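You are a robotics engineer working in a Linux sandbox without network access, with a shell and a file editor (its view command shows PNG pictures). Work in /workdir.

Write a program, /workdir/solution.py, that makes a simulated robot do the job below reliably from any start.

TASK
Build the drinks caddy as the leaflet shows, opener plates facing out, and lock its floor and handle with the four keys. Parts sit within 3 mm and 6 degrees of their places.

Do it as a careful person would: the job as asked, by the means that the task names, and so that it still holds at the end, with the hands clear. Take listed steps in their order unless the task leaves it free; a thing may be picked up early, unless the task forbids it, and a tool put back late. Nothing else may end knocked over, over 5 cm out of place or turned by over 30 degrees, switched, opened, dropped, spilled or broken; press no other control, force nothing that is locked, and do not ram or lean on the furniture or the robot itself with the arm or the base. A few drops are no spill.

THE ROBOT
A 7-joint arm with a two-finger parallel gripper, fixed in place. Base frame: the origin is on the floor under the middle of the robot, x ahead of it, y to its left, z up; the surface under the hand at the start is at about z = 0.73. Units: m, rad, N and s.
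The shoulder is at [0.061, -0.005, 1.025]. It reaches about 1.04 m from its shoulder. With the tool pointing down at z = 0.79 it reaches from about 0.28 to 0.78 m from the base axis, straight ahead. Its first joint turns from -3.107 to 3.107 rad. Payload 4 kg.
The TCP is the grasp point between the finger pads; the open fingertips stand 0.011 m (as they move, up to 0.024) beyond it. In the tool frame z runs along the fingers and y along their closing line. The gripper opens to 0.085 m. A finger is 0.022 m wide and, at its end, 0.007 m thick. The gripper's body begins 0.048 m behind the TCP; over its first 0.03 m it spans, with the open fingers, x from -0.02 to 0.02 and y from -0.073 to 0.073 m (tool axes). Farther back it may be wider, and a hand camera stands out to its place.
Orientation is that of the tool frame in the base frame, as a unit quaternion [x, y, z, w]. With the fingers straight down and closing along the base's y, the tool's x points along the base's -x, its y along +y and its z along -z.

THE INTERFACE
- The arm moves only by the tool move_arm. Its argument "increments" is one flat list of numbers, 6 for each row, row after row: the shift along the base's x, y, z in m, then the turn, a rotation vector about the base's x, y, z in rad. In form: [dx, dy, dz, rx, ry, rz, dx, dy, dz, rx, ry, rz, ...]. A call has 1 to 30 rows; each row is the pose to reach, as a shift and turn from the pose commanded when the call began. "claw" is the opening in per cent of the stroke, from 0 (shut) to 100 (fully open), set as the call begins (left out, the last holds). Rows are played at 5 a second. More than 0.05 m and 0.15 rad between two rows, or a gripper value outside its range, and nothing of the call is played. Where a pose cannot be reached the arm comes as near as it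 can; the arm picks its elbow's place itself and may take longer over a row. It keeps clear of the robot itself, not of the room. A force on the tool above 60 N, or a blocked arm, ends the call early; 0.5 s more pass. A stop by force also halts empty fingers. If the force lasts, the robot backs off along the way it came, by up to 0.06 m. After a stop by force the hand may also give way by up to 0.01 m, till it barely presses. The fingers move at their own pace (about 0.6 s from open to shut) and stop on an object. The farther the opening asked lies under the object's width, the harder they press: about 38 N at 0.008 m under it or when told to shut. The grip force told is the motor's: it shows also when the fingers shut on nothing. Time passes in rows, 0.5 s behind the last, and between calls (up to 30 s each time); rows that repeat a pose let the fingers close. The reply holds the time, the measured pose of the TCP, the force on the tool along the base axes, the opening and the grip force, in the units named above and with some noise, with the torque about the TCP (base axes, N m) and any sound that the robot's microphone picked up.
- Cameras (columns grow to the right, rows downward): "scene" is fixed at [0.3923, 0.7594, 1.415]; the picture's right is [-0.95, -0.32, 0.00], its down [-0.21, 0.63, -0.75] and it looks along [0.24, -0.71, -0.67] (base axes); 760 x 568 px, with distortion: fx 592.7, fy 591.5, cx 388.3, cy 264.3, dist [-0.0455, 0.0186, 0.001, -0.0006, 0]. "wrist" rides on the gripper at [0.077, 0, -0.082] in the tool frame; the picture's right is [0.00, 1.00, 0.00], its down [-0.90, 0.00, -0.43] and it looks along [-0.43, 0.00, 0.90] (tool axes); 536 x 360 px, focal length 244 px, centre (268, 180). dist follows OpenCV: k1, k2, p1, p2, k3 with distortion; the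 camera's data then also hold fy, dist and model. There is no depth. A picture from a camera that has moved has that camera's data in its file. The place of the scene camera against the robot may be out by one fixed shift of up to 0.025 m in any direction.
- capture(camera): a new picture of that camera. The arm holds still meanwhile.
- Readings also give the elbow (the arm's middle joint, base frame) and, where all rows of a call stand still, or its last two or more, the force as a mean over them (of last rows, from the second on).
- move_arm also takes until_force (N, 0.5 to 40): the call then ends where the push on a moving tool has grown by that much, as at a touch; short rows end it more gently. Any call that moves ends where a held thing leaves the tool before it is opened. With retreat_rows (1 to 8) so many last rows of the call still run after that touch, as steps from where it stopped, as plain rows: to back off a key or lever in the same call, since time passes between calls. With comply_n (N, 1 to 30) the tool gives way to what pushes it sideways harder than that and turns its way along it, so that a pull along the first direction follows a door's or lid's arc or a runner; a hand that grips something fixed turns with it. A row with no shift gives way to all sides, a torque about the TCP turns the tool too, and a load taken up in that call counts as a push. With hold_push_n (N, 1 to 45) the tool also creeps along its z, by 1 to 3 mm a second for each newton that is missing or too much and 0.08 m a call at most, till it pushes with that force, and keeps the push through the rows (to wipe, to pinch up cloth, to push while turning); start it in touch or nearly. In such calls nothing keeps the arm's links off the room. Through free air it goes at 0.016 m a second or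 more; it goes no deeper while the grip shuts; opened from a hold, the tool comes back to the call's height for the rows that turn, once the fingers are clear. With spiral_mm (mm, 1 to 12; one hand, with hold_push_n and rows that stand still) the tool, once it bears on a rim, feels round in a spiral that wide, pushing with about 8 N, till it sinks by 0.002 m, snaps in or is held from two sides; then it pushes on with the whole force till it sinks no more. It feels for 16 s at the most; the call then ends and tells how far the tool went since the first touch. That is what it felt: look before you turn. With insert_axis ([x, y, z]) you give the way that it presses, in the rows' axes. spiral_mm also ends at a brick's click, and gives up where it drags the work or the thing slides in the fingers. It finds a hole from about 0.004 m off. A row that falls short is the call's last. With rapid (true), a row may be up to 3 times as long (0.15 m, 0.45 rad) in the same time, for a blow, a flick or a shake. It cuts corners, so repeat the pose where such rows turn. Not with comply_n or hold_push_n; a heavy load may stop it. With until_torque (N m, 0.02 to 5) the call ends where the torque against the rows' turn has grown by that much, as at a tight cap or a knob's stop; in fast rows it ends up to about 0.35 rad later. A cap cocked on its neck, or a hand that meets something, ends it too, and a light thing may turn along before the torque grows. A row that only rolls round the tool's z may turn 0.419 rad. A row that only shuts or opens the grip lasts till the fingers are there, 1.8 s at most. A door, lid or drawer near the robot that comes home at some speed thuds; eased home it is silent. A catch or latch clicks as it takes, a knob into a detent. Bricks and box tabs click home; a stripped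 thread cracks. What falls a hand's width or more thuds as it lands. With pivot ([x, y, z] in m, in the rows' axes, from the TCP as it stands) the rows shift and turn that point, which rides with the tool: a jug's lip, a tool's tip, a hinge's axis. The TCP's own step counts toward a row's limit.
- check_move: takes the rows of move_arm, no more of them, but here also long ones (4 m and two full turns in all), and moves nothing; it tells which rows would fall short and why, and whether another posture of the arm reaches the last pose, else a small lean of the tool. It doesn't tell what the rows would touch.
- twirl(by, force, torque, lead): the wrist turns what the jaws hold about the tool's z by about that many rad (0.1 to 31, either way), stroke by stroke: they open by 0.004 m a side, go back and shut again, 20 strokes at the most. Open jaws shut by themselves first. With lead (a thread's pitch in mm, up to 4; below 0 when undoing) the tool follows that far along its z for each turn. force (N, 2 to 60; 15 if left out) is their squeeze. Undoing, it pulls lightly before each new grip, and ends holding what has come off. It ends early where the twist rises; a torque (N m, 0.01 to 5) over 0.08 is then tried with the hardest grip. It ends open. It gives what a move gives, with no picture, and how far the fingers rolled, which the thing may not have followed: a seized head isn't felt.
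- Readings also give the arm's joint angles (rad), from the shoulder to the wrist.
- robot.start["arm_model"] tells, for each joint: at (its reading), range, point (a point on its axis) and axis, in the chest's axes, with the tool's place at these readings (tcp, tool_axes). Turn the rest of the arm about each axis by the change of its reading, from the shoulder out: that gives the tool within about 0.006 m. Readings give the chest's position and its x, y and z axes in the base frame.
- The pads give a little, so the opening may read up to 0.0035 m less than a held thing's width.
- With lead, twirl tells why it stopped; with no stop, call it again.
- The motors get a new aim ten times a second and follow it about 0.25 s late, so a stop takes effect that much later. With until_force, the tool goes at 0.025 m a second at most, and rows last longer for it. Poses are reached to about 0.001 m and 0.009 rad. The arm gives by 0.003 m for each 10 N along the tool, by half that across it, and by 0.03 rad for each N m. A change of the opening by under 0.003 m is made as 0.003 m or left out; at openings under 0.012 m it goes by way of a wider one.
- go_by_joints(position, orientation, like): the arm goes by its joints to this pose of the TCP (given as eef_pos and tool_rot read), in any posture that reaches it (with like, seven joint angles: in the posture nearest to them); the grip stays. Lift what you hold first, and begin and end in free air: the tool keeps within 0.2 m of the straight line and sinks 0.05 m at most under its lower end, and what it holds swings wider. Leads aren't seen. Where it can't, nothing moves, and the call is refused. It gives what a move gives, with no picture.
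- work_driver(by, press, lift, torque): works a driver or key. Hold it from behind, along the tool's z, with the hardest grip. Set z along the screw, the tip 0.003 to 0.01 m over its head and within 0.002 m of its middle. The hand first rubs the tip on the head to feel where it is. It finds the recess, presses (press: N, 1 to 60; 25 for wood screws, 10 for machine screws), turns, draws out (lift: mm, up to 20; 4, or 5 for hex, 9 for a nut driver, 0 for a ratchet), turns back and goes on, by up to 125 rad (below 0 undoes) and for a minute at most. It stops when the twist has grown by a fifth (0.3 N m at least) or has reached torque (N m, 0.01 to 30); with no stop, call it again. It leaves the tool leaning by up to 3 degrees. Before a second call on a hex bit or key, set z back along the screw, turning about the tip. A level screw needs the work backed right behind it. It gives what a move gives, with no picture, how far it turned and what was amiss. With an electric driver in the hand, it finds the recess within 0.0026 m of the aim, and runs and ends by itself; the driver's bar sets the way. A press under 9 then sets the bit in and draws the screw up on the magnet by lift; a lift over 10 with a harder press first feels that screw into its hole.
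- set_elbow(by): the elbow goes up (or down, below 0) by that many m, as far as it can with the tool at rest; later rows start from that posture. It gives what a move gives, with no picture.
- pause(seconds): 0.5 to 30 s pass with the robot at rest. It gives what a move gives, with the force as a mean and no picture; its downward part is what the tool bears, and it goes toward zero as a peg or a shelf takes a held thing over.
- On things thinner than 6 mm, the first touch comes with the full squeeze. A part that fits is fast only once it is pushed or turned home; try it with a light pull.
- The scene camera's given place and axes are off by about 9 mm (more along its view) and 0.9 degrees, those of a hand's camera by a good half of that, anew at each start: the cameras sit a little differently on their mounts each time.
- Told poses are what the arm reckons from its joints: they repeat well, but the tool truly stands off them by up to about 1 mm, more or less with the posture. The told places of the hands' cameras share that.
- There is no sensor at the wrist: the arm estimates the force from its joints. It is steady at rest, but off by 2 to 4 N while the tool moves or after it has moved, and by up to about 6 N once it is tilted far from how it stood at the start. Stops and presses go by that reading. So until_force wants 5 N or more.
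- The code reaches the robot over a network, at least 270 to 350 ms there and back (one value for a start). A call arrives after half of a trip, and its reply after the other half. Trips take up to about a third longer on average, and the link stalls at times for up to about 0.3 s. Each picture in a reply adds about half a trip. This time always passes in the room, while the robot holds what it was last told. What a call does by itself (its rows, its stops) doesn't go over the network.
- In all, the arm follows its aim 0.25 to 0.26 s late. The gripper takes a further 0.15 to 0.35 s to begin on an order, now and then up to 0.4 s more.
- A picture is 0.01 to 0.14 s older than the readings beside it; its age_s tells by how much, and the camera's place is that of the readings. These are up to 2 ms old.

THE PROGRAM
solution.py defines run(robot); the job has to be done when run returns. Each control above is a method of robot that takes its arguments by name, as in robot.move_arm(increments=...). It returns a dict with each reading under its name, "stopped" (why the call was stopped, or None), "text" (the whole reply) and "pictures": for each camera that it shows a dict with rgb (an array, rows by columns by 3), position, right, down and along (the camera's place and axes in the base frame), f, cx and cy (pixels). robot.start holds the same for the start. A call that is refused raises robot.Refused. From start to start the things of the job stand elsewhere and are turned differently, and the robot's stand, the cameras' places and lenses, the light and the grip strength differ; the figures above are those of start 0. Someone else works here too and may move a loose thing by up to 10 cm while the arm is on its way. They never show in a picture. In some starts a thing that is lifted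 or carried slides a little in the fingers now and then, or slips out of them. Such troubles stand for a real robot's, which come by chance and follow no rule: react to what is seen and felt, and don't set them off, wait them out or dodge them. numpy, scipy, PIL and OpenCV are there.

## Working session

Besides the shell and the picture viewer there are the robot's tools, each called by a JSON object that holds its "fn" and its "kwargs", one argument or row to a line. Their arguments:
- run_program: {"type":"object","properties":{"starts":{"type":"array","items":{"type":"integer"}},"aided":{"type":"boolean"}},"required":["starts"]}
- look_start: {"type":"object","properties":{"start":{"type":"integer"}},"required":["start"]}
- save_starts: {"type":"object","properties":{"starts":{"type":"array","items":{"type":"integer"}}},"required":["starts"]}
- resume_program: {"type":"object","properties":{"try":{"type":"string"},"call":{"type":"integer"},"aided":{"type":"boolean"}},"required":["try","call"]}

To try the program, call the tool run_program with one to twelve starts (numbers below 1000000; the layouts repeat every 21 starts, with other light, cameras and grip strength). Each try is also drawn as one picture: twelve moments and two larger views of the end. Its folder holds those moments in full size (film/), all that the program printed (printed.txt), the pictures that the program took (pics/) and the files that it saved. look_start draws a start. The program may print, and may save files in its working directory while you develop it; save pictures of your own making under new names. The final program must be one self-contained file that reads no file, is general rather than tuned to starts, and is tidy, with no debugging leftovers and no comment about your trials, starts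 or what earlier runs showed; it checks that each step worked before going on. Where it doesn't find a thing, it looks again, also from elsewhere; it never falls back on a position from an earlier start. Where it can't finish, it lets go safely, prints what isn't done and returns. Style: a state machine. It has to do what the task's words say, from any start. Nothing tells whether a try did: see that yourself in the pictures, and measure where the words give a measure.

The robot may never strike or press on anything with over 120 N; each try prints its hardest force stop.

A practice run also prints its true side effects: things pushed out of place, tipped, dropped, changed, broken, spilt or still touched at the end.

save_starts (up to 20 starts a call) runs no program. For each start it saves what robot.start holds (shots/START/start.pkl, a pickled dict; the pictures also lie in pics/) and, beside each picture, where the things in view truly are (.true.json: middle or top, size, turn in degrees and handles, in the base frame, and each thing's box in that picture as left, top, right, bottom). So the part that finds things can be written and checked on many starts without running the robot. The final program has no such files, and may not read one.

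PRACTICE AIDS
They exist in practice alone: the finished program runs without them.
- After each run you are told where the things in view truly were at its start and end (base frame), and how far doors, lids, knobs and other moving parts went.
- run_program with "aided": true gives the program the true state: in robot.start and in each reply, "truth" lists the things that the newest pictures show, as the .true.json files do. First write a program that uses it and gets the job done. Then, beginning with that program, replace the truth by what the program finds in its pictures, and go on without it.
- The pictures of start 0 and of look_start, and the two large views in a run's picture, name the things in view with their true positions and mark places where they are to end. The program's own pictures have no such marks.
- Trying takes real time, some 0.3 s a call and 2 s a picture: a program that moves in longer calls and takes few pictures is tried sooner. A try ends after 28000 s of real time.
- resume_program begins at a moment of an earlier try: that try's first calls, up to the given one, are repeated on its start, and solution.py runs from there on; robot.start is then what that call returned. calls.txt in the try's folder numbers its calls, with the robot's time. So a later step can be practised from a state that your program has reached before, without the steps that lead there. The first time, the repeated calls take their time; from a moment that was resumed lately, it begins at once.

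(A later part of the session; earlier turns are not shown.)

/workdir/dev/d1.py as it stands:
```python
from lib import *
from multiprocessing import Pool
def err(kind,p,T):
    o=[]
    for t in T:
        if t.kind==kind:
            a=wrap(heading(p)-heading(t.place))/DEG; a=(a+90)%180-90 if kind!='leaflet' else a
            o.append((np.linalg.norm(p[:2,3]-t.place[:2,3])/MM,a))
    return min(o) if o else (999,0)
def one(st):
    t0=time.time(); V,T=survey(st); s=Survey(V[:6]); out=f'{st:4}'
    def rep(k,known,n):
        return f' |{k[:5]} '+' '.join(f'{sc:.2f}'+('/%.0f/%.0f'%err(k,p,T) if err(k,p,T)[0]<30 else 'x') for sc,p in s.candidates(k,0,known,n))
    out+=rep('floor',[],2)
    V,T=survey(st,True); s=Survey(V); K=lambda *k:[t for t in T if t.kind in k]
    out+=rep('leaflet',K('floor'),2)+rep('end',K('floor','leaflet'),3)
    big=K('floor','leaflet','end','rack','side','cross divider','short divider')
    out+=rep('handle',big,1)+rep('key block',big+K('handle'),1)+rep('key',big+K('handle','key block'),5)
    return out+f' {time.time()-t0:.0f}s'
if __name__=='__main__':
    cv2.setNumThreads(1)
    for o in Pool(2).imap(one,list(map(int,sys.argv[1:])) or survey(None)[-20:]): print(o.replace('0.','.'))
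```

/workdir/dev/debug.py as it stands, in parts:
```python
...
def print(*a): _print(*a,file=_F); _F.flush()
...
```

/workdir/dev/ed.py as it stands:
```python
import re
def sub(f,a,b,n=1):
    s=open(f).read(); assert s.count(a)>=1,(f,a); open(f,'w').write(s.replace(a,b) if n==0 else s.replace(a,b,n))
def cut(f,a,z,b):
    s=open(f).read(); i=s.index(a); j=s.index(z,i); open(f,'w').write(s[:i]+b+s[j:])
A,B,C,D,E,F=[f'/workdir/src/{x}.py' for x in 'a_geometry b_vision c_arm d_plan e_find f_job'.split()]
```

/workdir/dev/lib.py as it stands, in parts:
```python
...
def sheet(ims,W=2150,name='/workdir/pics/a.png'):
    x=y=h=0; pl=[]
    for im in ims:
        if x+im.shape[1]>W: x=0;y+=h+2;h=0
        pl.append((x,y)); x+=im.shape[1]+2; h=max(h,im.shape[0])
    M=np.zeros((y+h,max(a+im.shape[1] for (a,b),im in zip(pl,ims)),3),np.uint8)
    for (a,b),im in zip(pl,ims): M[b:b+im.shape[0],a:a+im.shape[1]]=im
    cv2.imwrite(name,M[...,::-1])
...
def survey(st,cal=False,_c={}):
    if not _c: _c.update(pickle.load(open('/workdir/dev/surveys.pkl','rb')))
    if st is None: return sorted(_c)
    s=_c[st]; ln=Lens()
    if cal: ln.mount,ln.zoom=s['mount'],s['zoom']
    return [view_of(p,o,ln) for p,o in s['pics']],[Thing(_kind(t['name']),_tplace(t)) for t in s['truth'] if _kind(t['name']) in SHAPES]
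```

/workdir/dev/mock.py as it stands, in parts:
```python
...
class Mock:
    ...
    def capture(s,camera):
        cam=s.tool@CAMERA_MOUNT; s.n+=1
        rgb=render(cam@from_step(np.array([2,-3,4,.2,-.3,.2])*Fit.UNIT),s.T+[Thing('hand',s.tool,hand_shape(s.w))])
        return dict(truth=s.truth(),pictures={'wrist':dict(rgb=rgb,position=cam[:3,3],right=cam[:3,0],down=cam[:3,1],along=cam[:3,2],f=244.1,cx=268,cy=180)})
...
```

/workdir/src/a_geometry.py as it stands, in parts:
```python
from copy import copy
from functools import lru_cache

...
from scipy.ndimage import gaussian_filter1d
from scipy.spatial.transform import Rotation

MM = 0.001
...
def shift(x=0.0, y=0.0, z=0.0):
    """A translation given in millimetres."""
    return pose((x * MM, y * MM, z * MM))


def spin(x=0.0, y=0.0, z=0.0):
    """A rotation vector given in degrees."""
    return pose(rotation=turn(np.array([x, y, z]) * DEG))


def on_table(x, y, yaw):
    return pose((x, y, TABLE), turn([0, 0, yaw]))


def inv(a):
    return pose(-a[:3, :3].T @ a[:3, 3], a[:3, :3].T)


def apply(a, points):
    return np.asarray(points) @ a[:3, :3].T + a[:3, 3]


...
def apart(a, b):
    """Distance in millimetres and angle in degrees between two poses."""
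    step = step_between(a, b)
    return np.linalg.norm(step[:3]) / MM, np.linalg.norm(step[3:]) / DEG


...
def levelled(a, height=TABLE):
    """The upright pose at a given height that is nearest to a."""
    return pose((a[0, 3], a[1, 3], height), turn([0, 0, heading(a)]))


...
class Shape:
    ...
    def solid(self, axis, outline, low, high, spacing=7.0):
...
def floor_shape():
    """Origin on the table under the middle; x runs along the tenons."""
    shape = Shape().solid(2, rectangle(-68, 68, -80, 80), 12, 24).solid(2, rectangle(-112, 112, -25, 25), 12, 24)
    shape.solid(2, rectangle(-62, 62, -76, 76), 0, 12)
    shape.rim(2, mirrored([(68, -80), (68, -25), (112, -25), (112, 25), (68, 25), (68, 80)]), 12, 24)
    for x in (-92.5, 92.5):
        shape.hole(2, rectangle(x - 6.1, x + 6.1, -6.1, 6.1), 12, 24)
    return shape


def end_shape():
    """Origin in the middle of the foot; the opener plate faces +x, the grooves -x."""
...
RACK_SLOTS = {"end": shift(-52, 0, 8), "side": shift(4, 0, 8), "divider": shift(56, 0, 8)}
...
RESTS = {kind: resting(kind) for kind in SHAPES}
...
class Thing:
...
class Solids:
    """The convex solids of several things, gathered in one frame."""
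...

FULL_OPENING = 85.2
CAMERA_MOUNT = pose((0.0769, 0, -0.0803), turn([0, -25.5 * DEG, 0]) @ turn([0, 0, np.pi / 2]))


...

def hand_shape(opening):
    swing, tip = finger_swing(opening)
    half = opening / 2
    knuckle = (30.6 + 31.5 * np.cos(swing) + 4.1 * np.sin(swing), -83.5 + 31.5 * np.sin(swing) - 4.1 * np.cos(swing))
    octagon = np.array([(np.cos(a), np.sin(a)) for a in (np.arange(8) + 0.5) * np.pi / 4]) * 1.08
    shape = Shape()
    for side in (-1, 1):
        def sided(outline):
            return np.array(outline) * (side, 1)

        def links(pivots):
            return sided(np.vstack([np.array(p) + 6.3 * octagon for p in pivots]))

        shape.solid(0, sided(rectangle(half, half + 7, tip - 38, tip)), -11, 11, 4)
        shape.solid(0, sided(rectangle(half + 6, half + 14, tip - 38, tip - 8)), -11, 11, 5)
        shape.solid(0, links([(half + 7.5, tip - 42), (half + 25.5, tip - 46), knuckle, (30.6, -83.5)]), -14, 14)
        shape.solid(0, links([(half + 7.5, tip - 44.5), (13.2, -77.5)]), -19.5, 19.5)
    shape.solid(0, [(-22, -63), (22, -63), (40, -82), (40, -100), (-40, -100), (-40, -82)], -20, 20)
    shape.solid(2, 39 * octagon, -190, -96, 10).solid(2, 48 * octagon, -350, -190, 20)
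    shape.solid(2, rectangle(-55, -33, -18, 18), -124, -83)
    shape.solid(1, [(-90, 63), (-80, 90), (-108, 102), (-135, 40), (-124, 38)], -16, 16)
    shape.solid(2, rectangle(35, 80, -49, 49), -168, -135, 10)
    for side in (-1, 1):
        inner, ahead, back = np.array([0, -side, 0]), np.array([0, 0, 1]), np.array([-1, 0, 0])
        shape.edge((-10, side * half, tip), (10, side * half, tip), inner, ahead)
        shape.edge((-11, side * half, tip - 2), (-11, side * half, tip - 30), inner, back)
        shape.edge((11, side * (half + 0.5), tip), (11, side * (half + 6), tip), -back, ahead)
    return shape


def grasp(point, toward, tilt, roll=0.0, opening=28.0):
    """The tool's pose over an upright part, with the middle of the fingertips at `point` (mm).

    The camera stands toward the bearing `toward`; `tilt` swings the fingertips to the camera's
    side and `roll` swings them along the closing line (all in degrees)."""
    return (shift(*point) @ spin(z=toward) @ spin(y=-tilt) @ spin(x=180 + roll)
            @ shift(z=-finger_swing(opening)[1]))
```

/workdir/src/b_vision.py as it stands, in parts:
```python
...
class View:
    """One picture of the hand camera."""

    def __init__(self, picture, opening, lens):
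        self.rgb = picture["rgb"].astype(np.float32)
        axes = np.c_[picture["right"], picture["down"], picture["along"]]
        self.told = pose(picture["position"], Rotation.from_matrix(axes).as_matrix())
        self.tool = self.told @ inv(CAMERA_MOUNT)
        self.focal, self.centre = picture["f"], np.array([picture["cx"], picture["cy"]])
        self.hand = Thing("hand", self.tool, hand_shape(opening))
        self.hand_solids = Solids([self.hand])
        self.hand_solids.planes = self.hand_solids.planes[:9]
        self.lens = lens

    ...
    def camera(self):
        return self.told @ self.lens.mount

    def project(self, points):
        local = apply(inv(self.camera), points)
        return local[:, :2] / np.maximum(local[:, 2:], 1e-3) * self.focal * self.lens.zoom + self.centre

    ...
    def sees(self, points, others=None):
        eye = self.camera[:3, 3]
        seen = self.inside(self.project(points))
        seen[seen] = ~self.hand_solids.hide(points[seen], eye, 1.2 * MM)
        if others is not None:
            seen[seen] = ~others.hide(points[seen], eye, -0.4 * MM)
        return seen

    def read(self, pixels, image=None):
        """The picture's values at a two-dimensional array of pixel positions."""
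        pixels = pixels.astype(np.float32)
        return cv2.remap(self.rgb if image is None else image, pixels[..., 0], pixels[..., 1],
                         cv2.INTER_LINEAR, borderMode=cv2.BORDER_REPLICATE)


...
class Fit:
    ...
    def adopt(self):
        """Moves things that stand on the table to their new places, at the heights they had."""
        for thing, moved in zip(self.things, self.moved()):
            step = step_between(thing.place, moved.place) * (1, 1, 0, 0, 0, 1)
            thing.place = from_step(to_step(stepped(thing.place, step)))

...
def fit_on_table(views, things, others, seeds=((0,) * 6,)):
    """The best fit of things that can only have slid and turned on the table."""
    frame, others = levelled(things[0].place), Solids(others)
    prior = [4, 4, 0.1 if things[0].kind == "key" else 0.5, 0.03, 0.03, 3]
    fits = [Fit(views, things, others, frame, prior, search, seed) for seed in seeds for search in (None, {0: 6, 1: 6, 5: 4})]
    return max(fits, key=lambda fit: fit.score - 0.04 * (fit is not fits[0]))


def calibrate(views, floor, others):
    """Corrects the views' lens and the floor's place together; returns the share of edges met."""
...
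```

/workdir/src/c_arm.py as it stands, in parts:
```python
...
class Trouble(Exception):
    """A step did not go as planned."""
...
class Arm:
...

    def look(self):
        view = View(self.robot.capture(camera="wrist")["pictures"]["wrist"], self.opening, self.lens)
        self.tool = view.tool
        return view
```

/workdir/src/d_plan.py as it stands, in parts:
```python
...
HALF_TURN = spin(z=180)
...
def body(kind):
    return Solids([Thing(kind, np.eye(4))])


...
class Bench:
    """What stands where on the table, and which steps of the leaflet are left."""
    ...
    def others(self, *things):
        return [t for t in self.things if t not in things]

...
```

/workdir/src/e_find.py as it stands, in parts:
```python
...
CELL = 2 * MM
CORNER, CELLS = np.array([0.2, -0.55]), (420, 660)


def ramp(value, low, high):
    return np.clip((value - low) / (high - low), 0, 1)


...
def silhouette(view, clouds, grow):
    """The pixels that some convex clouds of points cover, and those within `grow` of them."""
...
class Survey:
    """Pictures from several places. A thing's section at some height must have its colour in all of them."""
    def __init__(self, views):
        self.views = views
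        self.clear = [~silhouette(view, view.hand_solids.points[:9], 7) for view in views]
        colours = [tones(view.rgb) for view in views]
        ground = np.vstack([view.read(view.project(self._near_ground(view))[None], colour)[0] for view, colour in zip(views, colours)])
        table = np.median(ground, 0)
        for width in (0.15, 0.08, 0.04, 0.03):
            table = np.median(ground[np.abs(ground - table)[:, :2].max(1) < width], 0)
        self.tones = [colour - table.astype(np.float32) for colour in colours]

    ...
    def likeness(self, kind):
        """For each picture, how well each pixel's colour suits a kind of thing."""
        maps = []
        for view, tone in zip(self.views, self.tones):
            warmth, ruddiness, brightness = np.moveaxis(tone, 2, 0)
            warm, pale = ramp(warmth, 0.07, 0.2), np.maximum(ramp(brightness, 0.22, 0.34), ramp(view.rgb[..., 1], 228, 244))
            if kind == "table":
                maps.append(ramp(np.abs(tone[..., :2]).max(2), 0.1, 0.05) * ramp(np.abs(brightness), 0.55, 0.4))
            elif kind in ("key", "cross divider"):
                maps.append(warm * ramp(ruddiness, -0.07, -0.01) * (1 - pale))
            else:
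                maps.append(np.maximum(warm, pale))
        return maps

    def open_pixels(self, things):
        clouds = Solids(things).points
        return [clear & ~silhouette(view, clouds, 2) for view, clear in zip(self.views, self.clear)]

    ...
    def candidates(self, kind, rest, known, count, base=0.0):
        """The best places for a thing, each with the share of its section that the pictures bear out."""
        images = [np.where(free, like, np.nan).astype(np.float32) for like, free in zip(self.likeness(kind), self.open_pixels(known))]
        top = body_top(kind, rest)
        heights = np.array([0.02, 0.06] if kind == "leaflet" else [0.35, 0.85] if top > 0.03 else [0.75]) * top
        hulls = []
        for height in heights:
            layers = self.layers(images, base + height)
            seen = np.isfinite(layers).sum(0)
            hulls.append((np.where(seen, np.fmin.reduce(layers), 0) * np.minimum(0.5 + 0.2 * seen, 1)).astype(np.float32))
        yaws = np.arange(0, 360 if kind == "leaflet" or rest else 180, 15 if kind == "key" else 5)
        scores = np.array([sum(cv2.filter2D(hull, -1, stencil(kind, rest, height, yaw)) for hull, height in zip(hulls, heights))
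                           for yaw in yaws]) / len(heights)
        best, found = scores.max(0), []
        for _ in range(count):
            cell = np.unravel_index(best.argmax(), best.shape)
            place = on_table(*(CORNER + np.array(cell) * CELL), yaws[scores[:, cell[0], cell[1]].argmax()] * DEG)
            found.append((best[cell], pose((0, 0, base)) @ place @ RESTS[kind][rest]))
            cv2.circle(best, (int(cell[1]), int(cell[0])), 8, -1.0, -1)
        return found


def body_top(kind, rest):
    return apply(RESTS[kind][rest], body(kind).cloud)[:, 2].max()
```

```bash
cd /workdir/dev; cat > e5.py <<'EOF'
from ed import *
sub(A,'from scipy.spatial.transform','from scipy.spatial import ConvexHull\nfrom scipy.spatial.transform')
cut(E,'def body_top','.max()','')
s=open(E).read(); s=s[:s.rindex('.max()')].rstrip()+'\n'; open(E,'w').write(s)
sub(E,'top = body_top(kind, rest)','top = apply(RESTS[kind][rest], body(kind).cloud)[:, 2].max()')
sub(E,'[0.02, 0.06] if kind == "leaflet" else ','')
sub(E,'360 if kind == "leaflet" or rest else 180','360 if rest else 180')
sub(E,'''            elif kind in ("key", "cross divider"):''','''            elif kind == "leaflet":
                maps.append(np.maximum(np.maximum(pale, ramp(brightness, 0.1, 0.25) * ramp(warmth, 0.02, 0.07)), warm / 2))
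            elif kind in ("key", "cross divider"):''')
open(E,'a').write('''
    def outline(self, group, seeds, known):
        """The place, near one of some seeds, at which a tall group of things covers the most pixels of its colour."""
        gains = [cv2.resize((free * np.interp(like, (0, 0.5, 1), (-2, 0, 1))).astype(np.float32), None, fx=1 / 3, fy=1 / 3, interpolation=cv2.INTER_AREA)
                 for like, free in zip(self.likeness(group[0].kind), self.open_pixels(known))]
        corners = [points[ConvexHull(points).vertices] for points in Solids(group).points]
        cloud, cuts = np.vstack(corners), np.cumsum([len(c) for c in corners])[:-1]

        def gain(place):
            total, points = 0.0, apply(place, cloud)
            for view, image in zip(self.views, gains):
                mask = np.zeros(image.shape, np.uint8)
                for pixels in np.split(np.clip((view.project(points) - 1) * 16 / 3, -1e5, 1e5).astype(np.int32), cuts):
                    cv2.fillConvexPoly(mask, cv2.convexHull(pixels), 1, shift=4)
                total += np.vdot(image, mask)
            return total

        def climb(place, sizes):
            best = gain(place)
            for size in sizes:
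                for step in [shift(size), shift(-size), shift(0, size), shift(0, -size), spin(z=size / 2), spin(z=-size / 2)]:
                    while (value := gain(place @ step)) > best:
                        best, place = value, place @ step
            return best, place

        tries = [climb(seed, (24, 12, 12)) for seed in sorted(seeds, key=gain)[-6:]]
        return climb(max(tries, key=lambda t: t[0])[1], (6, 6, 3, 3, 1.5))[1]


def rack_group(divider):
    """A rack with the parts that it holds, in the frame of its end."""
    rack = shift(52)
    return [Thing("end", rack @ RACK_SLOTS["end"]), Thing("rack", rack), Thing("side", rack @ RACK_SLOTS["side"]),
            Thing(divider, rack @ RACK_SLOTS["divider"])]


def placed(group, place):
    return [Thing(thing.kind, place @ thing.place) for thing in group]
''')
EOF
python e5.py; cat > d2.py <<'EOF'
from lib import *
from multiprocessing import Pool
from d1 import err
def one(st):
    t0=time.time(); V,T=survey(st,True); s=Survey(V); K=lambda *k:[t for t in T if t.kind in k]; out=f'{st:4}'
    known=K('floor')
    seeds=[on_table(x,y,0) for x in np.arange(0.6,1,0.05) for y in np.arange(-0.2,0.51,0.1)]
    p=s.outline([Thing('leaflet',np.eye(4))],seeds,known); lf=Thing('leaflet',p); f=fit_on_table(V,[lf],known); e0=err('leaflet',p,T); f.adopt()
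    out+=' leaf %.0f/%.0f'%e0+' %.2f '%f.score+'%.0f/%.0f'%err('leaflet',lf.place,T)+f' {time.time()-t0:.0f}s'; known.append(lf)
    for i in range(2):
        seeds=[p@spin(z=a) for _,p in s.candidates('end',0,known,5,0.008) for a in range(0,360,30)]
        p=s.outline(rack_group('short divider'),[levelled(x) for x in seeds],known)
        out+=' | %.0f/%.0f'%err('rack',p@shift(52),T)
        fs=[fit_on_table(V,placed(rack_group(d),p),known) for d in('short divider','cross divider')]
        f=max(fs,key=lambda f:f.score); f.adopt(); known+=f.things
        out+=' %.2f %.2f '%(fs[0].score,fs[1].score)+'%.0f/%.0f'%err('rack',f.things[1].place,T)+' d%.0f'%err(f.things[3].kind,f.things[3].place,T)[0]
    return out+f' {time.time()-t0:.0f}s'
if __name__=='__main__':
    cv2.setNumThreads(1)
    for o in Pool(2).imap(one,list(map(int,sys.argv[1:])) or survey(None)[-20:]): print(o.replace('0.','.'))
EOF
OMP_NUM_THREADS=1 python d2.py
```

```text
 106 leaf 8/-1 .71 2/-0 0s | 4/-0 .87 .82 1/-0 d1 | 1/0 .90 .91 0/-0 d1 3s
 107 leaf 7/0 .69 4/0 0s | 1/1 .88 .89 1/0 d1 | 4/-1 .92 .86 1/-0 d1 3s
 108 leaf 7/1 .81 2/-0 0s | 1/-1 .88 .90 1/-1 d1 | 3/0 .90 .85 1/-0 d1 3s
 109 leaf 6/0 .82 4/0 0s | 3/-1 .86 .88 1/-0 d1 | 3/-0 .91 .87 1/0 d1 3s
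 110 leaf 8/0 .78 5/-0 0s | 2/0 .67 .70 0/1 d1 | 0/1 .73 .69 1/0 d1 3s
 111 leaf 7/-0 .82 1/-0 0s | 1/1 .93 .94 1/-0 d1 | 4/1 .95 .91 0/1 d1 3s
 112 leaf 5/-0 .83 2/-0 0s | 3/1 .90 .85 1/0 d2 | 0/-0 .80 .82 1/0 d2 3s
 113 leaf 8/1 .76 3/0 0s | 2/-2 .90 .91 1/-0 d1 | 3/0 .91 .86 0/0 d1 3s
 114 leaf 7/-1 .78 1/-0 0s | 4/0 .83 .79 1/-0 d0 | 2/1 .90 .89 0/0 d638 3s
 115 leaf 6/1 .98 5/0 0s | 1/0 .92 .86 1/-0 d1 | 2/0 .93 .94 1/0 d0 3s
 116 leaf 9/-1 .77 3/-1 0s | 2/1 .75 .75 0/0 d652 | 3/-2 .73 .68 1/-0 d1 3s
 117 leaf 5/0 .86 1/0 0s | 3/0 .82 .79 1/0 d1 | 1/-1 .79 .81 2/0 d2 3s
 118 leaf 5/-0 .81 2/0 0s | 1/-0 .93 .87 1/0 d1 | 2/2 .93 .94 1/1 d2 3s
 119 leaf 6/0 .82 3/-0 0s | 2/0 .86 .88 0/0 d1 | 1/0 .94 .88 1/0 d1 3s
 121 leaf 6/-1 .62 5/-1 0s | 2/-1 .77 .79 2/0 d2 | 5/-1 .81 .76 1/-0 d2 3s
 122 leaf 6/-0 .71 2/0 0s | 1/-1 .92 .92 0/-0 d0 | 2/-1 .94 .90 0/-0 d1 3s
 123 leaf 6/0 .77 4/-0 0s | 2/-0 .91 .85 1/-0 d1 | 3/-1 .93 .94 0/0 d1 3s
 124 leaf 4/1 .82 2/0 0s | 3/-0 .90 .91 1/-0 d2 | 1/0 .95 .89 2/0 d2 3s
 126 leaf 7/-0 .81 2/-0 0s | 3/1 .81 .83 0/-0 d1 | 1/0 .93 .86 1/-0 d0 3s
 127 leaf 8/-0 .65 5/-1 0s | 2/-0 .77 .80 1/-1 d2 | 3/2 .79 .73 1/-0 d1 3s
```

```bash
cd /workdir/dev; cat > e6.py <<'EOF'
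from ed import *
sub(B,'''        self.hand_solids = Solids([self.hand])
        self.hand_solids.planes = self.hand_solids.planes[:9]
''','''        self.blinds = Solids([Thing("hand", self.tool, finger_shape(opening))] + [Thing(t.kind, self.tool @ t.place) for t in held])
''')
sub(B,'''    """One picture of the hand camera."""

    def __init__(self, picture, opening, lens):''','''    """One picture of the hand camera; the fingers and any `held` things (in the tool's frame) hide a part of it."""

    def __init__(self, picture, opening, lens, held=()):''')
sub(B,'''        self.hand = Thing("hand", self.tool, hand_shape(opening))
        self.blinds = Solids([Thing("hand", self.tool, finger_shape(opening))] + ''','''        self.hand = Thing("hand", self.tool, finger_shape(opening))
        self.blinds = Solids([self.hand] + ''')
sub(B,'self.hand_solids.hide','self.blinds.hide')
sub(A,'def hand_shape(opening):','def finger_shape(opening):')
sub(A,'''    octagon = np.array([(np.cos(a), np.sin(a)) for a in (np.arange(8) + 0.5) * np.pi / 4]) * 1.08
''','')
sub(A,'FULL_OPENING = 85.2\n','FULL_OPENING = 85.2\nOCTAGON = np.array([(np.cos(a), np.sin(a)) for a in (np.arange(8) + 0.5) * np.pi / 4]) * 1.08\n')
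s=open(A).read(); i=s.index('    shape.solid(2, 39 * octagon'); j=s.index('    for side in (-1, 1):\n        inner'); body=s[i:j]; s=s[:i]+s[j:]
s=s.replace('def grasp(','def hand_shape(opening):\n    shape = finger_shape(opening)\n'+body+'    return shape\n\n\ndef grasp(').replace('octagon','OCTAGON'); open(A,'w').write(s)
sub(C,'''    def look(self):
        view = View(self.robot.capture(camera="wrist")["pictures"]["wrist"], self.opening, self.lens)''','''    def look(self, held=()):
        view = View(self.robot.capture(camera="wrist")["pictures"]["wrist"], self.opening, self.lens, held)''')
sub(E,'view.hand_solids.points[:9]','view.blinds.points')
s=open(E).read(); s=s[:s.index('\n\ndef rack_group')]+'''
    def agreement(self, thing, others):
        """How much better a thing's colour fills its outline than the ring around that."""
        sums = np.array([[1.4, 2.0], [0.0, 2.0]])
        clouds, solids = Solids([thing]).points, Solids(others)
        for view, like, free in zip(self.views, self.likeness(thing.kind), self.open_pixels(self.rivals(thing.kind, others))):
            inner = silhouette(view, clouds, 0) & free
            ring = silhouette(view, clouds, 5) & ~silhouette(view, clouds, 2) & free
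            sums += [[like[part].sum(), part.sum()] for part in (inner, ring)]
        return sums[0, 0] / sums[0, 1] - sums[1, 0] / sums[1, 1]

    @staticmethod
    def rivals(kind, things):
        """The things whose colour could be taken for that of a kind."""
        return [t for t in things if kind != "key" or t.kind not in ("floor", "handle")]

    def rate(self, thing, others, yaws=(0,)):
        """Fits a thing where it rests; returns how sure it is, from 0 to 1."""
        fit = fit_on_table(self.views, [thing], others, [(0, 0, 0, 0, 0, yaw) for yaw in yaws])
        fit.adopt()
        return (fit.score + self.agreement(thing, others)) / 2

    def tone_at(self, points, others):
        """The median tone at some points, in the pictures that show them."""
        solids = Solids(others)
        seen = [view.read(view.project(points)[None], tone)[0][view.sees(points, solids)] for view, tone in zip(self.views, self.tones)]
        return np.median(np.vstack(seen + [np.array([[0.6, -0.1, 0.0]])]), 0)

    def find_part(self, kind, known):
        """A part in a rack, in any pose on the table, or on top of something flat."""
        rivals, best = self.rivals(kind, known), (0.0, None)
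        slot = RACK_SLOTS.get(kind.split()[-1])
        places = [(0.0, t.place @ slot) for t in known if t.kind == "rack" and slot is not None]
        for base in (0, 24 * MM):
            for rest in range(len(RESTS[kind])):
                places += [(0.04 * (rest > 0), p) for score, p in self.candidates(kind, rest, rivals, 2, base) if score > 0.35]
            for doubt, place in places:
                thing = Thing(kind, place)
                rating = self.rate(thing, known, (0, -14, 14) if kind == "key" else (0,)) - doubt
                print("      try", kind, round(rating, 2), place[:3, 3], place[2, :3])
                best = max(best, (rating, thing), key=lambda b: b[0])
            if best[0] > SURE:
                return [best[1]]
            places = []
        return []

    def find_leaflet(self, known):
        seeds = [on_table(x, y, 0) for x in np.arange(0.5, 1, 0.05) for y in np.arange(-0.3, 0.61, 0.1)]
        leaflet = Thing("leaflet", np.eye(4))
        leaflet.place = self.outline([leaflet], seeds, known)
        return [leaflet] if self.rate(leaflet, known) > SURE - 0.15 else []

    def find_rack(self, known):
        """A full rack; its divider is told by colour, and the end's outer face by the grey opener plate."""
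        seeds = [levelled(p) @ spin(z=yaw) @ shift(52) for _, p in self.candidates("end", 0, known, 5, 8 * MM) for yaw in range(0, 360, 30)]
        group = [Thing(kind, RACK_SLOTS[kind.split()[-1]]) for kind in ("end", "side", "short divider")] + [Thing("rack", np.eye(4))]
        place = self.outline(group, seeds, known)
        group = [Thing(t.kind, place @ t.place) for t in group]
        fit = fit_on_table(self.views, group, known)
        fit.adopt()
        end, _, divider, _ = group
        face = np.mgrid[0:0:1j, -55:56:10, 30:45:7].reshape(3, -1).T * MM
        if self.tone_at(apply(divider.place, face), known + group[:2])[1] > 0.08:
            group[2] = Thing("cross divider", divider.place)
        plate = np.mgrid[11.5:11.5:1j, -12:13:4, 120:147:4].reshape(3, -1).T * MM
        outer, inner = (self.tone_at(apply(end.place @ flip, plate), known + group)[0] for flip in (np.eye(4), HALF_TURN))
        print("      plate", round(outer, 2), round(inner, 2))
        if inner < min(outer, 0.6) - 0.25:
            end.place = end.place @ HALF_TURN
        return group if fit.score > SURE else []

    def find_caddy(self, built, known):
        """Moves the caddy's parts to where the pictures show them; returns whether they do."""
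        if fit_on_table(self.views, built, known).score < SURE:
            if len(built) == 1:
                place = self.candidates("floor", 0, known, 1)[0][1]
                place = min((place, place @ HALF_TURN), key=lambda p: apart(p, built[0].place)[1])
            else:
                seeds = [built[0].place @ shift(x, y) for x in range(-100, 101, 25) for y in range(-100, 101, 25)]
                place = self.outline([Thing(t.kind, inv(built[0].place) @ t.place) for t in built], seeds, known)
            move = place @ inv(built[0].place)
        else:
            move = np.eye(4)
        fit = fit_on_table(self.views, [Thing(t.kind, move @ t.place) for t in built], known)
        fit.adopt()
        if fit.score > SURE:
            for thing, moved in zip(built, fit.things):
                thing.place = moved.place
        return fit.score > SURE

    def ground(self, things):
        """The cells that lie well inside the bare table top, or under one of the things on it."""
        images = [np.where(free, like, np.nan).astype(np.float32) for like, free in zip(self.likeness("table"), self.open_pixels(things))]
        layers = self.layers(images, 0.0)
        seen = np.isfinite(layers).sum(0)
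        grey = cv2.medianBlur((np.nansum(layers, 0) > 0.6 * seen).astype(np.uint8), 5)
        _, labels, sizes, _ = cv2.connectedComponentsWithStats(cv2.erode(grey * (seen > 1), np.ones((9, 9), np.uint8)))
        top = np.zeros(CELLS, np.uint8)
        cells = np.argwhere(np.isin(labels, 1 + np.nonzero(sizes[1:, 4] > 0.15 * sizes[1:, 4].max())[0]))
        cv2.fillConvexPoly(top, cv2.convexHull(cells[:, ::-1].astype(np.int32)), 1)
        return Ground(cv2.erode(top, np.ones((13, 13), np.uint8)) & cv2.dilate(grey | (seen == 0), np.ones((5, 5), np.uint8)))


class Ground:
    def __init__(self, cells):
        self.cells = np.pad(cells, (0, 1))

    def bare(self, kind, place):
        index = np.rint((apply(place, body(kind).cloud)[:, :2] - CORNER) / CELL).astype(int)
        return self.cells[tuple(np.clip(index, -1, CELLS).T)].all()


def find_floor(views):
    """The floor, with its x toward the robot's left."""
    score, place = Survey(views).candidates("floor", 0, [], 1)[0]
    if score < 0.74:
        raise Trouble("the floor is not to be seen")
    return Thing("floor", place)


def take_stock(bench, views, held):
    """Sees that each loose thing is in its place and searches for those that are not; returns the things found anew."""
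    survey = Survey(views)
    loose = [t for t in bench.things if t not in bench.built + held]
    if not survey.find_caddy(bench.built, [t for t in loose if t.kind in FIXTURES]):
        raise Trouble("the caddy is not to be seen")
    known = list(bench.built)
    for thing in loose:
        trial = Thing(thing.kind, thing.place)
        if survey.rate(trial, bench.others(thing, *held)) > SURE:
            thing.place = trial.place
        elif thing.kind not in FIXTURES:
            continue
        known.append(thing)
    before, missing = len(known), []
    for kind, count in STOCK.items():
        while sum(t.kind == kind for t in known + held) < count:
            finder = {"leaflet": survey.find_leaflet, "rack": survey.find_rack}.get(kind, partial(survey.find_part, kind))
            found = finder(known)
            if not found:
                missing.append(kind)
                break
            known += found
    bench.things, bench.ground = known + held, survey.ground(known)
    if missing:
        raise Trouble(f"the {missing[0]} is not to be seen")
    return known[before:]
'''
s=s.replace("CORNER, CELLS = np.array([0.2, -0.55]), (420, 660)\n",'''CORNER, CELLS = np.array([0.2, -0.55]), (420, 660)
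STOCK = {"leaflet": 1, "rack": 2, "end": 2, "side": 2, "cross divider": 1, "short divider": 1, "handle": 1, "key block": 1, "key": 4}
FIXTURES = ("leaflet", "rack", "key block")
SURE = 0.55
''').replace("clouds, solids = Solids([thing]).points, Solids(others)","clouds = Solids([thing]).points")
open(E,'w').write(s)
sub(A,'import lru_cache','import lru_cache, partial')
EOF
python e6.py; cat > d3.py <<'EOF'
import lib
from lib import *
from multiprocessing import Pool
from d1 import err
import builtins
def one(st):
    buf=[]; lib.print=lambda *a: buf.append(a)
    t0=time.time(); V,T=survey(st); out=f'{st:4}'; im=None
    try:
        fl=find_floor(V[:6]); sc=calibrate(V[:8],fl,[]); b=Bench(); b.things,b.built=[fl],[fl]
        try: take_stock(b,V[:8],[])
        except Trouble as t: out+=' TROUBLE '+str(t)
        sc2=calibrate(V,fl,b.others(fl))
        out+=f' cal {sc:.2f} {sc2:.2f}'
        for t in b.things:
            e=err(t.kind,t.place,T)
            if t.kind=='end':
                tt=min([x for x in T if x.kind=='end'],key=lambda x:apart(x.place,t.place)[0])
                if apart(tt.place,t.place)[1]>20: out+=' FLIP'
            if t.place[2,2]<0.9: out+=' LYING'
            if e[0]>(7 if t.kind=='leaflet' else 2.6) or abs(e[1])>3: out+=f' {t.kind} %.0f/%.0f'%e
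        out+=' plates '+' '.join(f'{a[1]:.1f}/{a[2]:.1f}' for a in buf if 'plate' in a[0])
        if os.environ.get('V'):
            for a in buf: builtins.print(*a)
        im=np.dstack([b.ground.cells*150]*3).astype(np.uint8)
        for t in b.things:
            for p in Solids([t]).points: cv2.polylines(im,[cv2.convexHull(np.rint((p[:,:2]-CORNER)/CELL)[:,::-1].astype(np.int32))],True,(255,200,0))
        im=np.ascontiguousarray(cv2.resize(im,None,fx=.6,fy=.6,interpolation=cv2.INTER_AREA)[::-1,::-1]); cv2.putText(im,str(st),(5,20),0,0.6,(255,255,255),1)
    except Trouble as t: out+=' TROUBLE '+str(t)
    return out+f' {time.time()-t0:.0f}s',im
import os
if __name__=='__main__':
    cv2.setNumThreads(1); ims=[]
    for o,im in Pool(2).imap(one,list(map(int,sys.argv[1:])) or survey(None)[-20:]): print(o.replace('0.','.'),flush=True); ims+=[im]*(im is not None)
    sheet(ims,2000)
EOF
OMP_NUM_THREADS=1 V=1 python d3.py 123
```

```text
      plate 0.22 0.7
      plate 0.6 0.69
      try handle 0.87 [0.68 0.4  0.73] [0. 0. 1.]
      try handle 0.73 [0.68 0.41 0.73] [0. 0. 1.]
      try handle 0.72 [0.67 0.4  0.74] [0. 1. 0.]
      try handle 0.63 [0.67 0.38 0.74] [0. 1. 0.]
      try key block 0.81 [0.37 0.27 0.73] [0. 0. 1.]
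      try key block 0.68 [0.37 0.29 0.73] [0. 0. 1.]
      try key 0.74 [0.61 0.43 0.73] [0. 0. 1.]
      try key 0.8 [0.36 0.42 0.73] [0. 0. 1.]
      try key 0.5 [0.34 0.45 0.74] [0. 1. 0.]
      try key 0.46 [0.37 0.4  0.74] [0. 1. 0.]
      try key 0.6 [0.37 0.   0.74] [-1.  0.  0.]
      try key 0.46 [ 0.34 -0.04  0.74] [-1.  0.  0.]
      try key 0.49 [0.35 0.43 0.77] [ 0.  0. -1.]
      try key 0.63 [0.41 0.27 0.77] [ 0.  0. -1.]
      try key 0.74 [0.61 0.43 0.73] [0. 0. 1.]
      try key 0.8 [0.41 0.27 0.73] [0. 0. 1.]
      try key 0.6 [0.41 0.23 0.74] [0. 1. 0.]
      try key 0.5 [0.41 0.3  0.74] [0. 1. 0.]
      try key 0.6 [0.37 0.   0.74] [-1.  0.  0.]
      try key 0.46 [ 0.34 -0.04  0.74] [-1.  0.  0.]
      try key 0.63 [0.41 0.27 0.77] [ 0.  0. -1.]
      try key 0.5 [0.61 0.43 0.77] [ 0.  0. -1.]
      try key 0.74 [0.61 0.43 0.73] [0. 0. 1.]
      try key 0.78 [ 0.37 -0.01  0.73] [0. 0. 1.]
      try key 0.35 [0.62 0.4  0.74] [0. 1. 0.]
      try key 0.38 [0.61 0.46 0.74] [0. 1. 0.]
      try key 0.6 [0.37 0.   0.74] [-1.  0.  0.]
      try key 0.46 [ 0.34 -0.04  0.74] [-1.  0.  0.]
      try key 0.5 [0.61 0.43 0.77] [ 0.  0. -1.]
      try key 0.53 [ 0.38 -0.02  0.77] [ 0.  0. -1.]
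      try key 0.74 [0.61 0.43 0.73] [0. 0. 1.]
      try key 0.35 [0.62 0.4  0.74] [0. 1. 0.]
      try key 0.38 [0.61 0.46 0.74] [0. 1. 0.]
      try key 0.5 [0.61 0.43 0.77] [ 0.  0. -1.]
 123 cal .81 .85 key 3/1 key 1/5 plates .2/.7 .6/.7 14s
```

```bash
cd /workdir/dev; OMP_NUM_THREADS=1 python d3.py
```

```text
 106 cal .92 .94 plates .5/.9 .5/.8 15s
 107 cal .91 .94 plates .3/.8 .5/.8 15s
 108 cal .98 .99 plates .4/.8 .3/.8 15s
 109 cal .96 .97 plates .5/.9 .3/.8 15s
 110 cal .79 .95 leaflet 7/-0 plates .4/.6 .3/.9 14s
 111 cal .93 .98 plates .3/.8 .3/.9 14s
 112 cal .97 .98 plates .6/.8 .5/.8 14s
 113 cal .91 .95 plates .3/.8 .2/.9 14s
 114 cal .93 .96 plates .3/.8 .4/.9 13s
 115 cal .88 .95 plates .2/.8 .3/.8 14s
 116 cal .85 .94 leaflet 8/-1 key 1/-5 plates .6/.8 .3/.8 13s
 117 cal .91 .99 plates .3/.8 .2/.8 13s
 118 cal .87 .97 plates .4/.5 .3/.8 12s
 119 cal .94 .96 plates .5/.8 .4/.9 14s
 121 cal .95 .96 plates .3/.8 .6/.8 14s
 122 cal .90 .93 plates .4/.8 .6/.9 15s
 123 cal .81 .85 key 3/1 key 1/5 plates .2/.7 .6/.7 14s
 124 cal .95 .98 plates .7/.9 .4/.9 14s
 126 cal .92 .95 plates .1/.9 .6/.8 15s
 127 cal .92 .94 plates .5/.9 .5/.8 15s
```

View /workdir/pics/a.png

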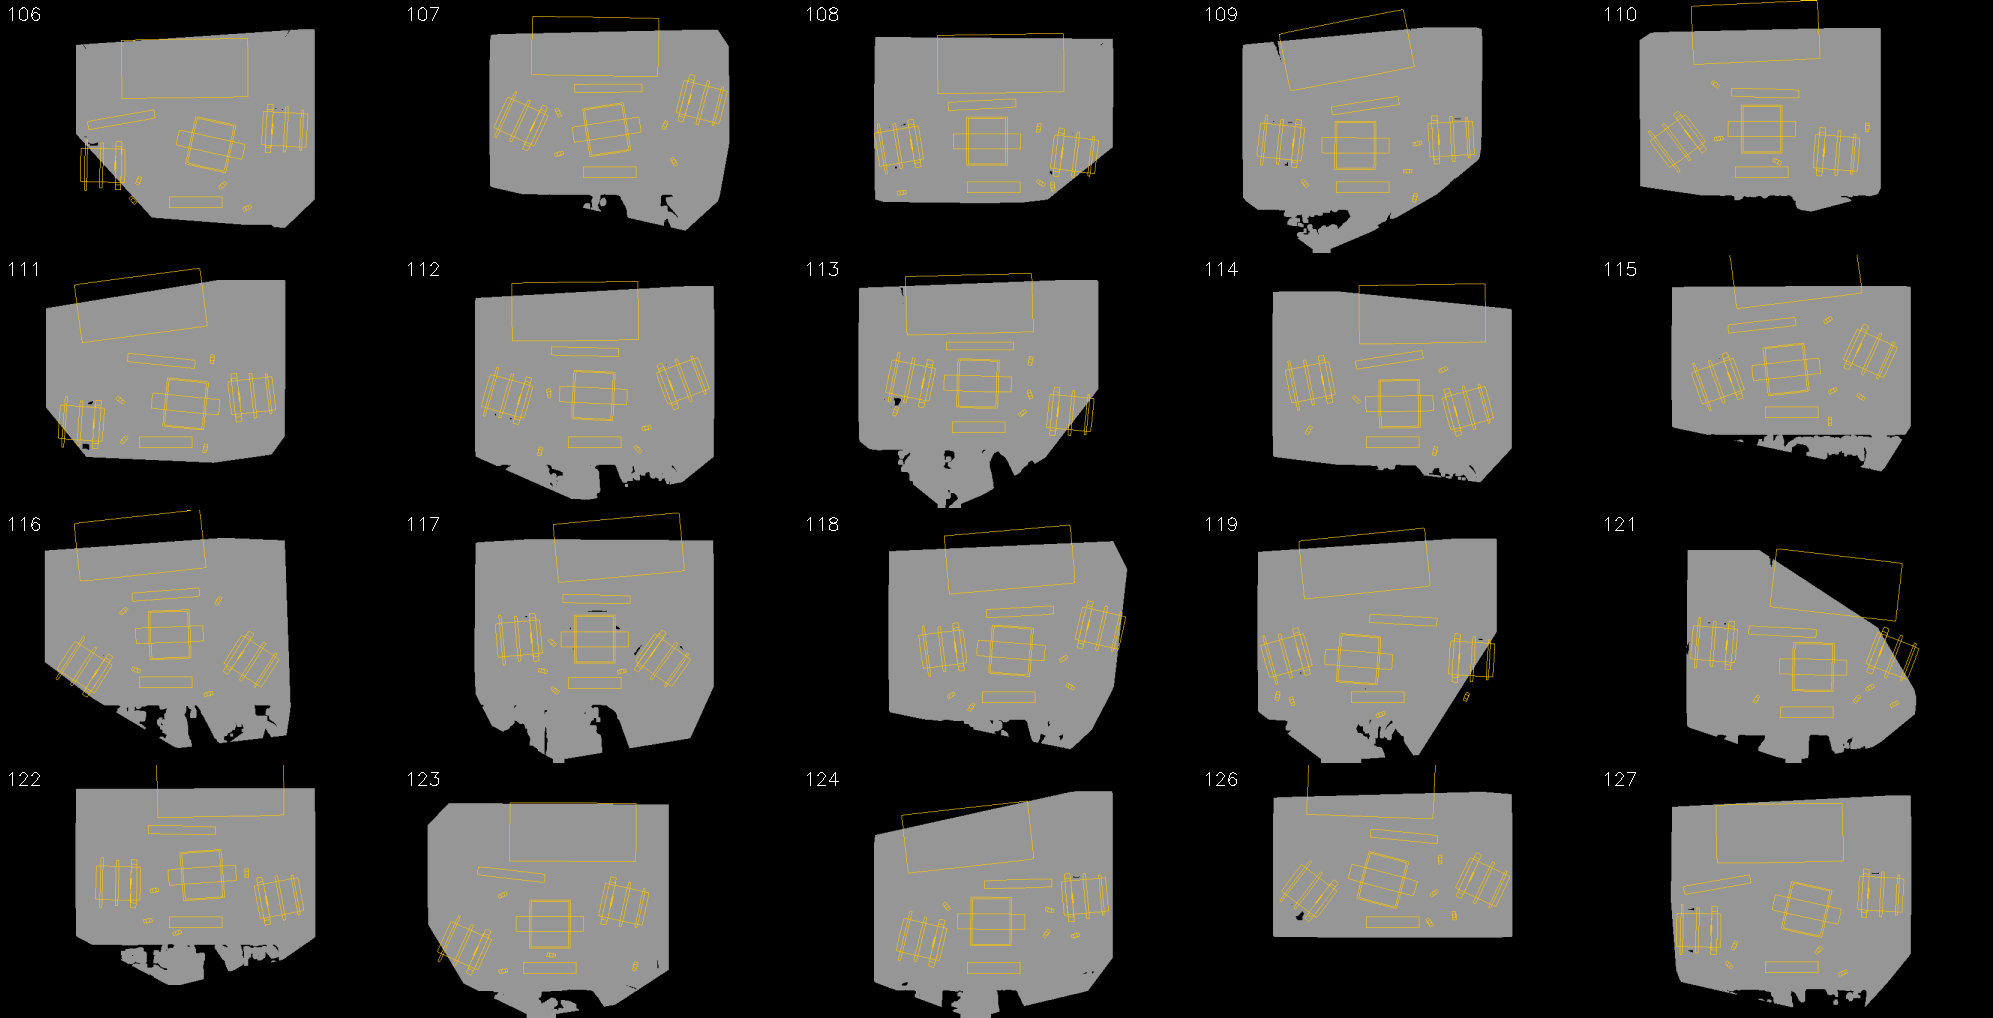

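```bash
cd /workdir; for d in runs/022_start1{17,18,19,21,22,23,24,26,27} runs/021_start1*; do awk '/^==/{split($0,a,":"); n=a[1]} /seated/{print n, $0}' $d/dbg.txt; done | tr -s ' ' | sed 's/== //; s/left //; s/right //; s/far //; s/near //; s/\[ */ /; s/\]//' | python -c "
import sys,collections,numpy as np
np.set_printoptions(precision=2,suppress=True,linewidth=200)
R=collections.defaultdict(list)
for l in sys.stdin:
    a,b=l.split(' seated '); R[a].append(list(map(float,b.split())))
for k,v in R.items():
    v=np.array(v); print(f'{k:20}',len(v),'tight',np.sort(v[:,0])[:3],'loose',np.sort(v[:,1])[:2],'n',v[:,2].min(),'off',v[:,3:6].min(0),v[:,3:6].max(0))
"; grep -h "held thing left" -B1 runs/022_start1*/dbg.txt | grep "^    \[" | tr -s ' ' | cut -c1-190
```

```text
end                  36 tight [0.35 0.52 0.6 ] loose [0.77 0.82] n 134.0 off [-0.4 -1.1 -1.4] [4. 1. 2.]
floor key            28 tight [0.78 0.78 0.79] loose [0.76 0.79] n 29.0 off [-2.3 -0.7 -2.3] [0.1 0.3 0.5]
side                 23 tight [0.84 0.85 0.86] loose [0.73 0.74] n 125.0 off [-0.8 -8.9 -5.1] [ 1.4  6.1 12.1]
cross divider        10 tight [0.93 0.94 0.96] loose [0.95 0.96] n 153.0 off [-0.6 -0.7 -0.7] [0.7 0.6 1.2]
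short divider        8 tight [0.96 0.97 0.97] loose [0.96 0.96] n 50.0 off [-0.5 -0.  -3. ] [ 0.3  5.  -0.3]
handle's first end   8 tight [0.98 0.99 0.99] loose [0.98 0.98] n 219.0 off [-1.8 -0.4 -1.3] [0.  0.7 0.1]
handle key           13 tight [0.75 0.8  0.81] loose [0.72 0.81] n 28.0 off [-4.1 -0.9 -4.1] [ 0.6  0.7 -0.5]
 [114] 202s move 1 [-0.33 0.07 24.81 0.26 0.03 0.02] -> [0.4375, 0.2702, 0.8395] R[-0.1 -0.1 -0.1] F[1.7, 1.5, 0.4] T[-0.05, 0.14, -0.07] w28.1 el1.28 
 [115] 204s move 8 [150.1 -88.18 0.09 -0.51 -0.12 50.27] -> [0.536, 0.2133, 0.8397] R[ 1.1 -1.5 33.3] F[0.9, 1.1, 0.2] T[-0.07, 0.17, -0.05] w0.0 el1.26 stopped in row 6: the held thing left
 [82] 147s move 3 [ 6.58 -6.91 67.78 0.63 -3.26 4.23] -> [0.4205, -0.1486, 0.8834] R[ 0.7 -3.2 4.3] F[1.7, -0.2, -0.1] T[0.03, 0.23, 0.11] w27.9 el1.39 
 [83] 149s move 26 [ 61.01 505.65 72.14 11.38 2.64 -177.07] -> [0.4339, -0.0413, 0.8977] R[-17.2 -10.9 35. ] F[1.4, -1.5, 1.8] T[0.05, 0.18, 0.01] w0.0 el1.42 stopped in row 6: the held thin
 [333] 694s move 7 [-40.71 -42.6 191.93 0.03 0.01 -0. ] -> [0.5486, 0.4352, 1.0056] R[0. 0. 0.] F[0.1, 2.8, -1.6] T[-0.48, 0.1, 0.13] w28.0 el1.25 
 [334] 696s move 6 [-35.47 -49.22 0. -0.01 0.02 -38.95] -> [0.5259, 0.4025, 1.0058] R[ 0.4 0.2 -25.8] F[1.1, 2.1, -1.7] T[-0.13, 0.27, 0.0] w0.0 el1.28 stopped in row 5: the held thing left 
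 [89] 158s move 3 [ 0. 0. 35. -0. -0. -0.] -> [0.4756, -0.0503, 0.8125] R[0. 0. 0.] F[-1.9, -0.8, -1.7] T[-0.04, -0.59, 0.02] w0.0 el1.39 stopped in row 3: the held thing left the tool; the 
 [30] 60s move 3 [ 0. 0. 35. 0. 0. 0.] -> [0.8007, 0.083, 0.7964] R[0. 0. 0.] F[1.2, -1.6, -1.2] T[0.24, 0.09, 0.08] w0.0 el1.17 stopped in row 3: the held thing left the tool; the commande
```

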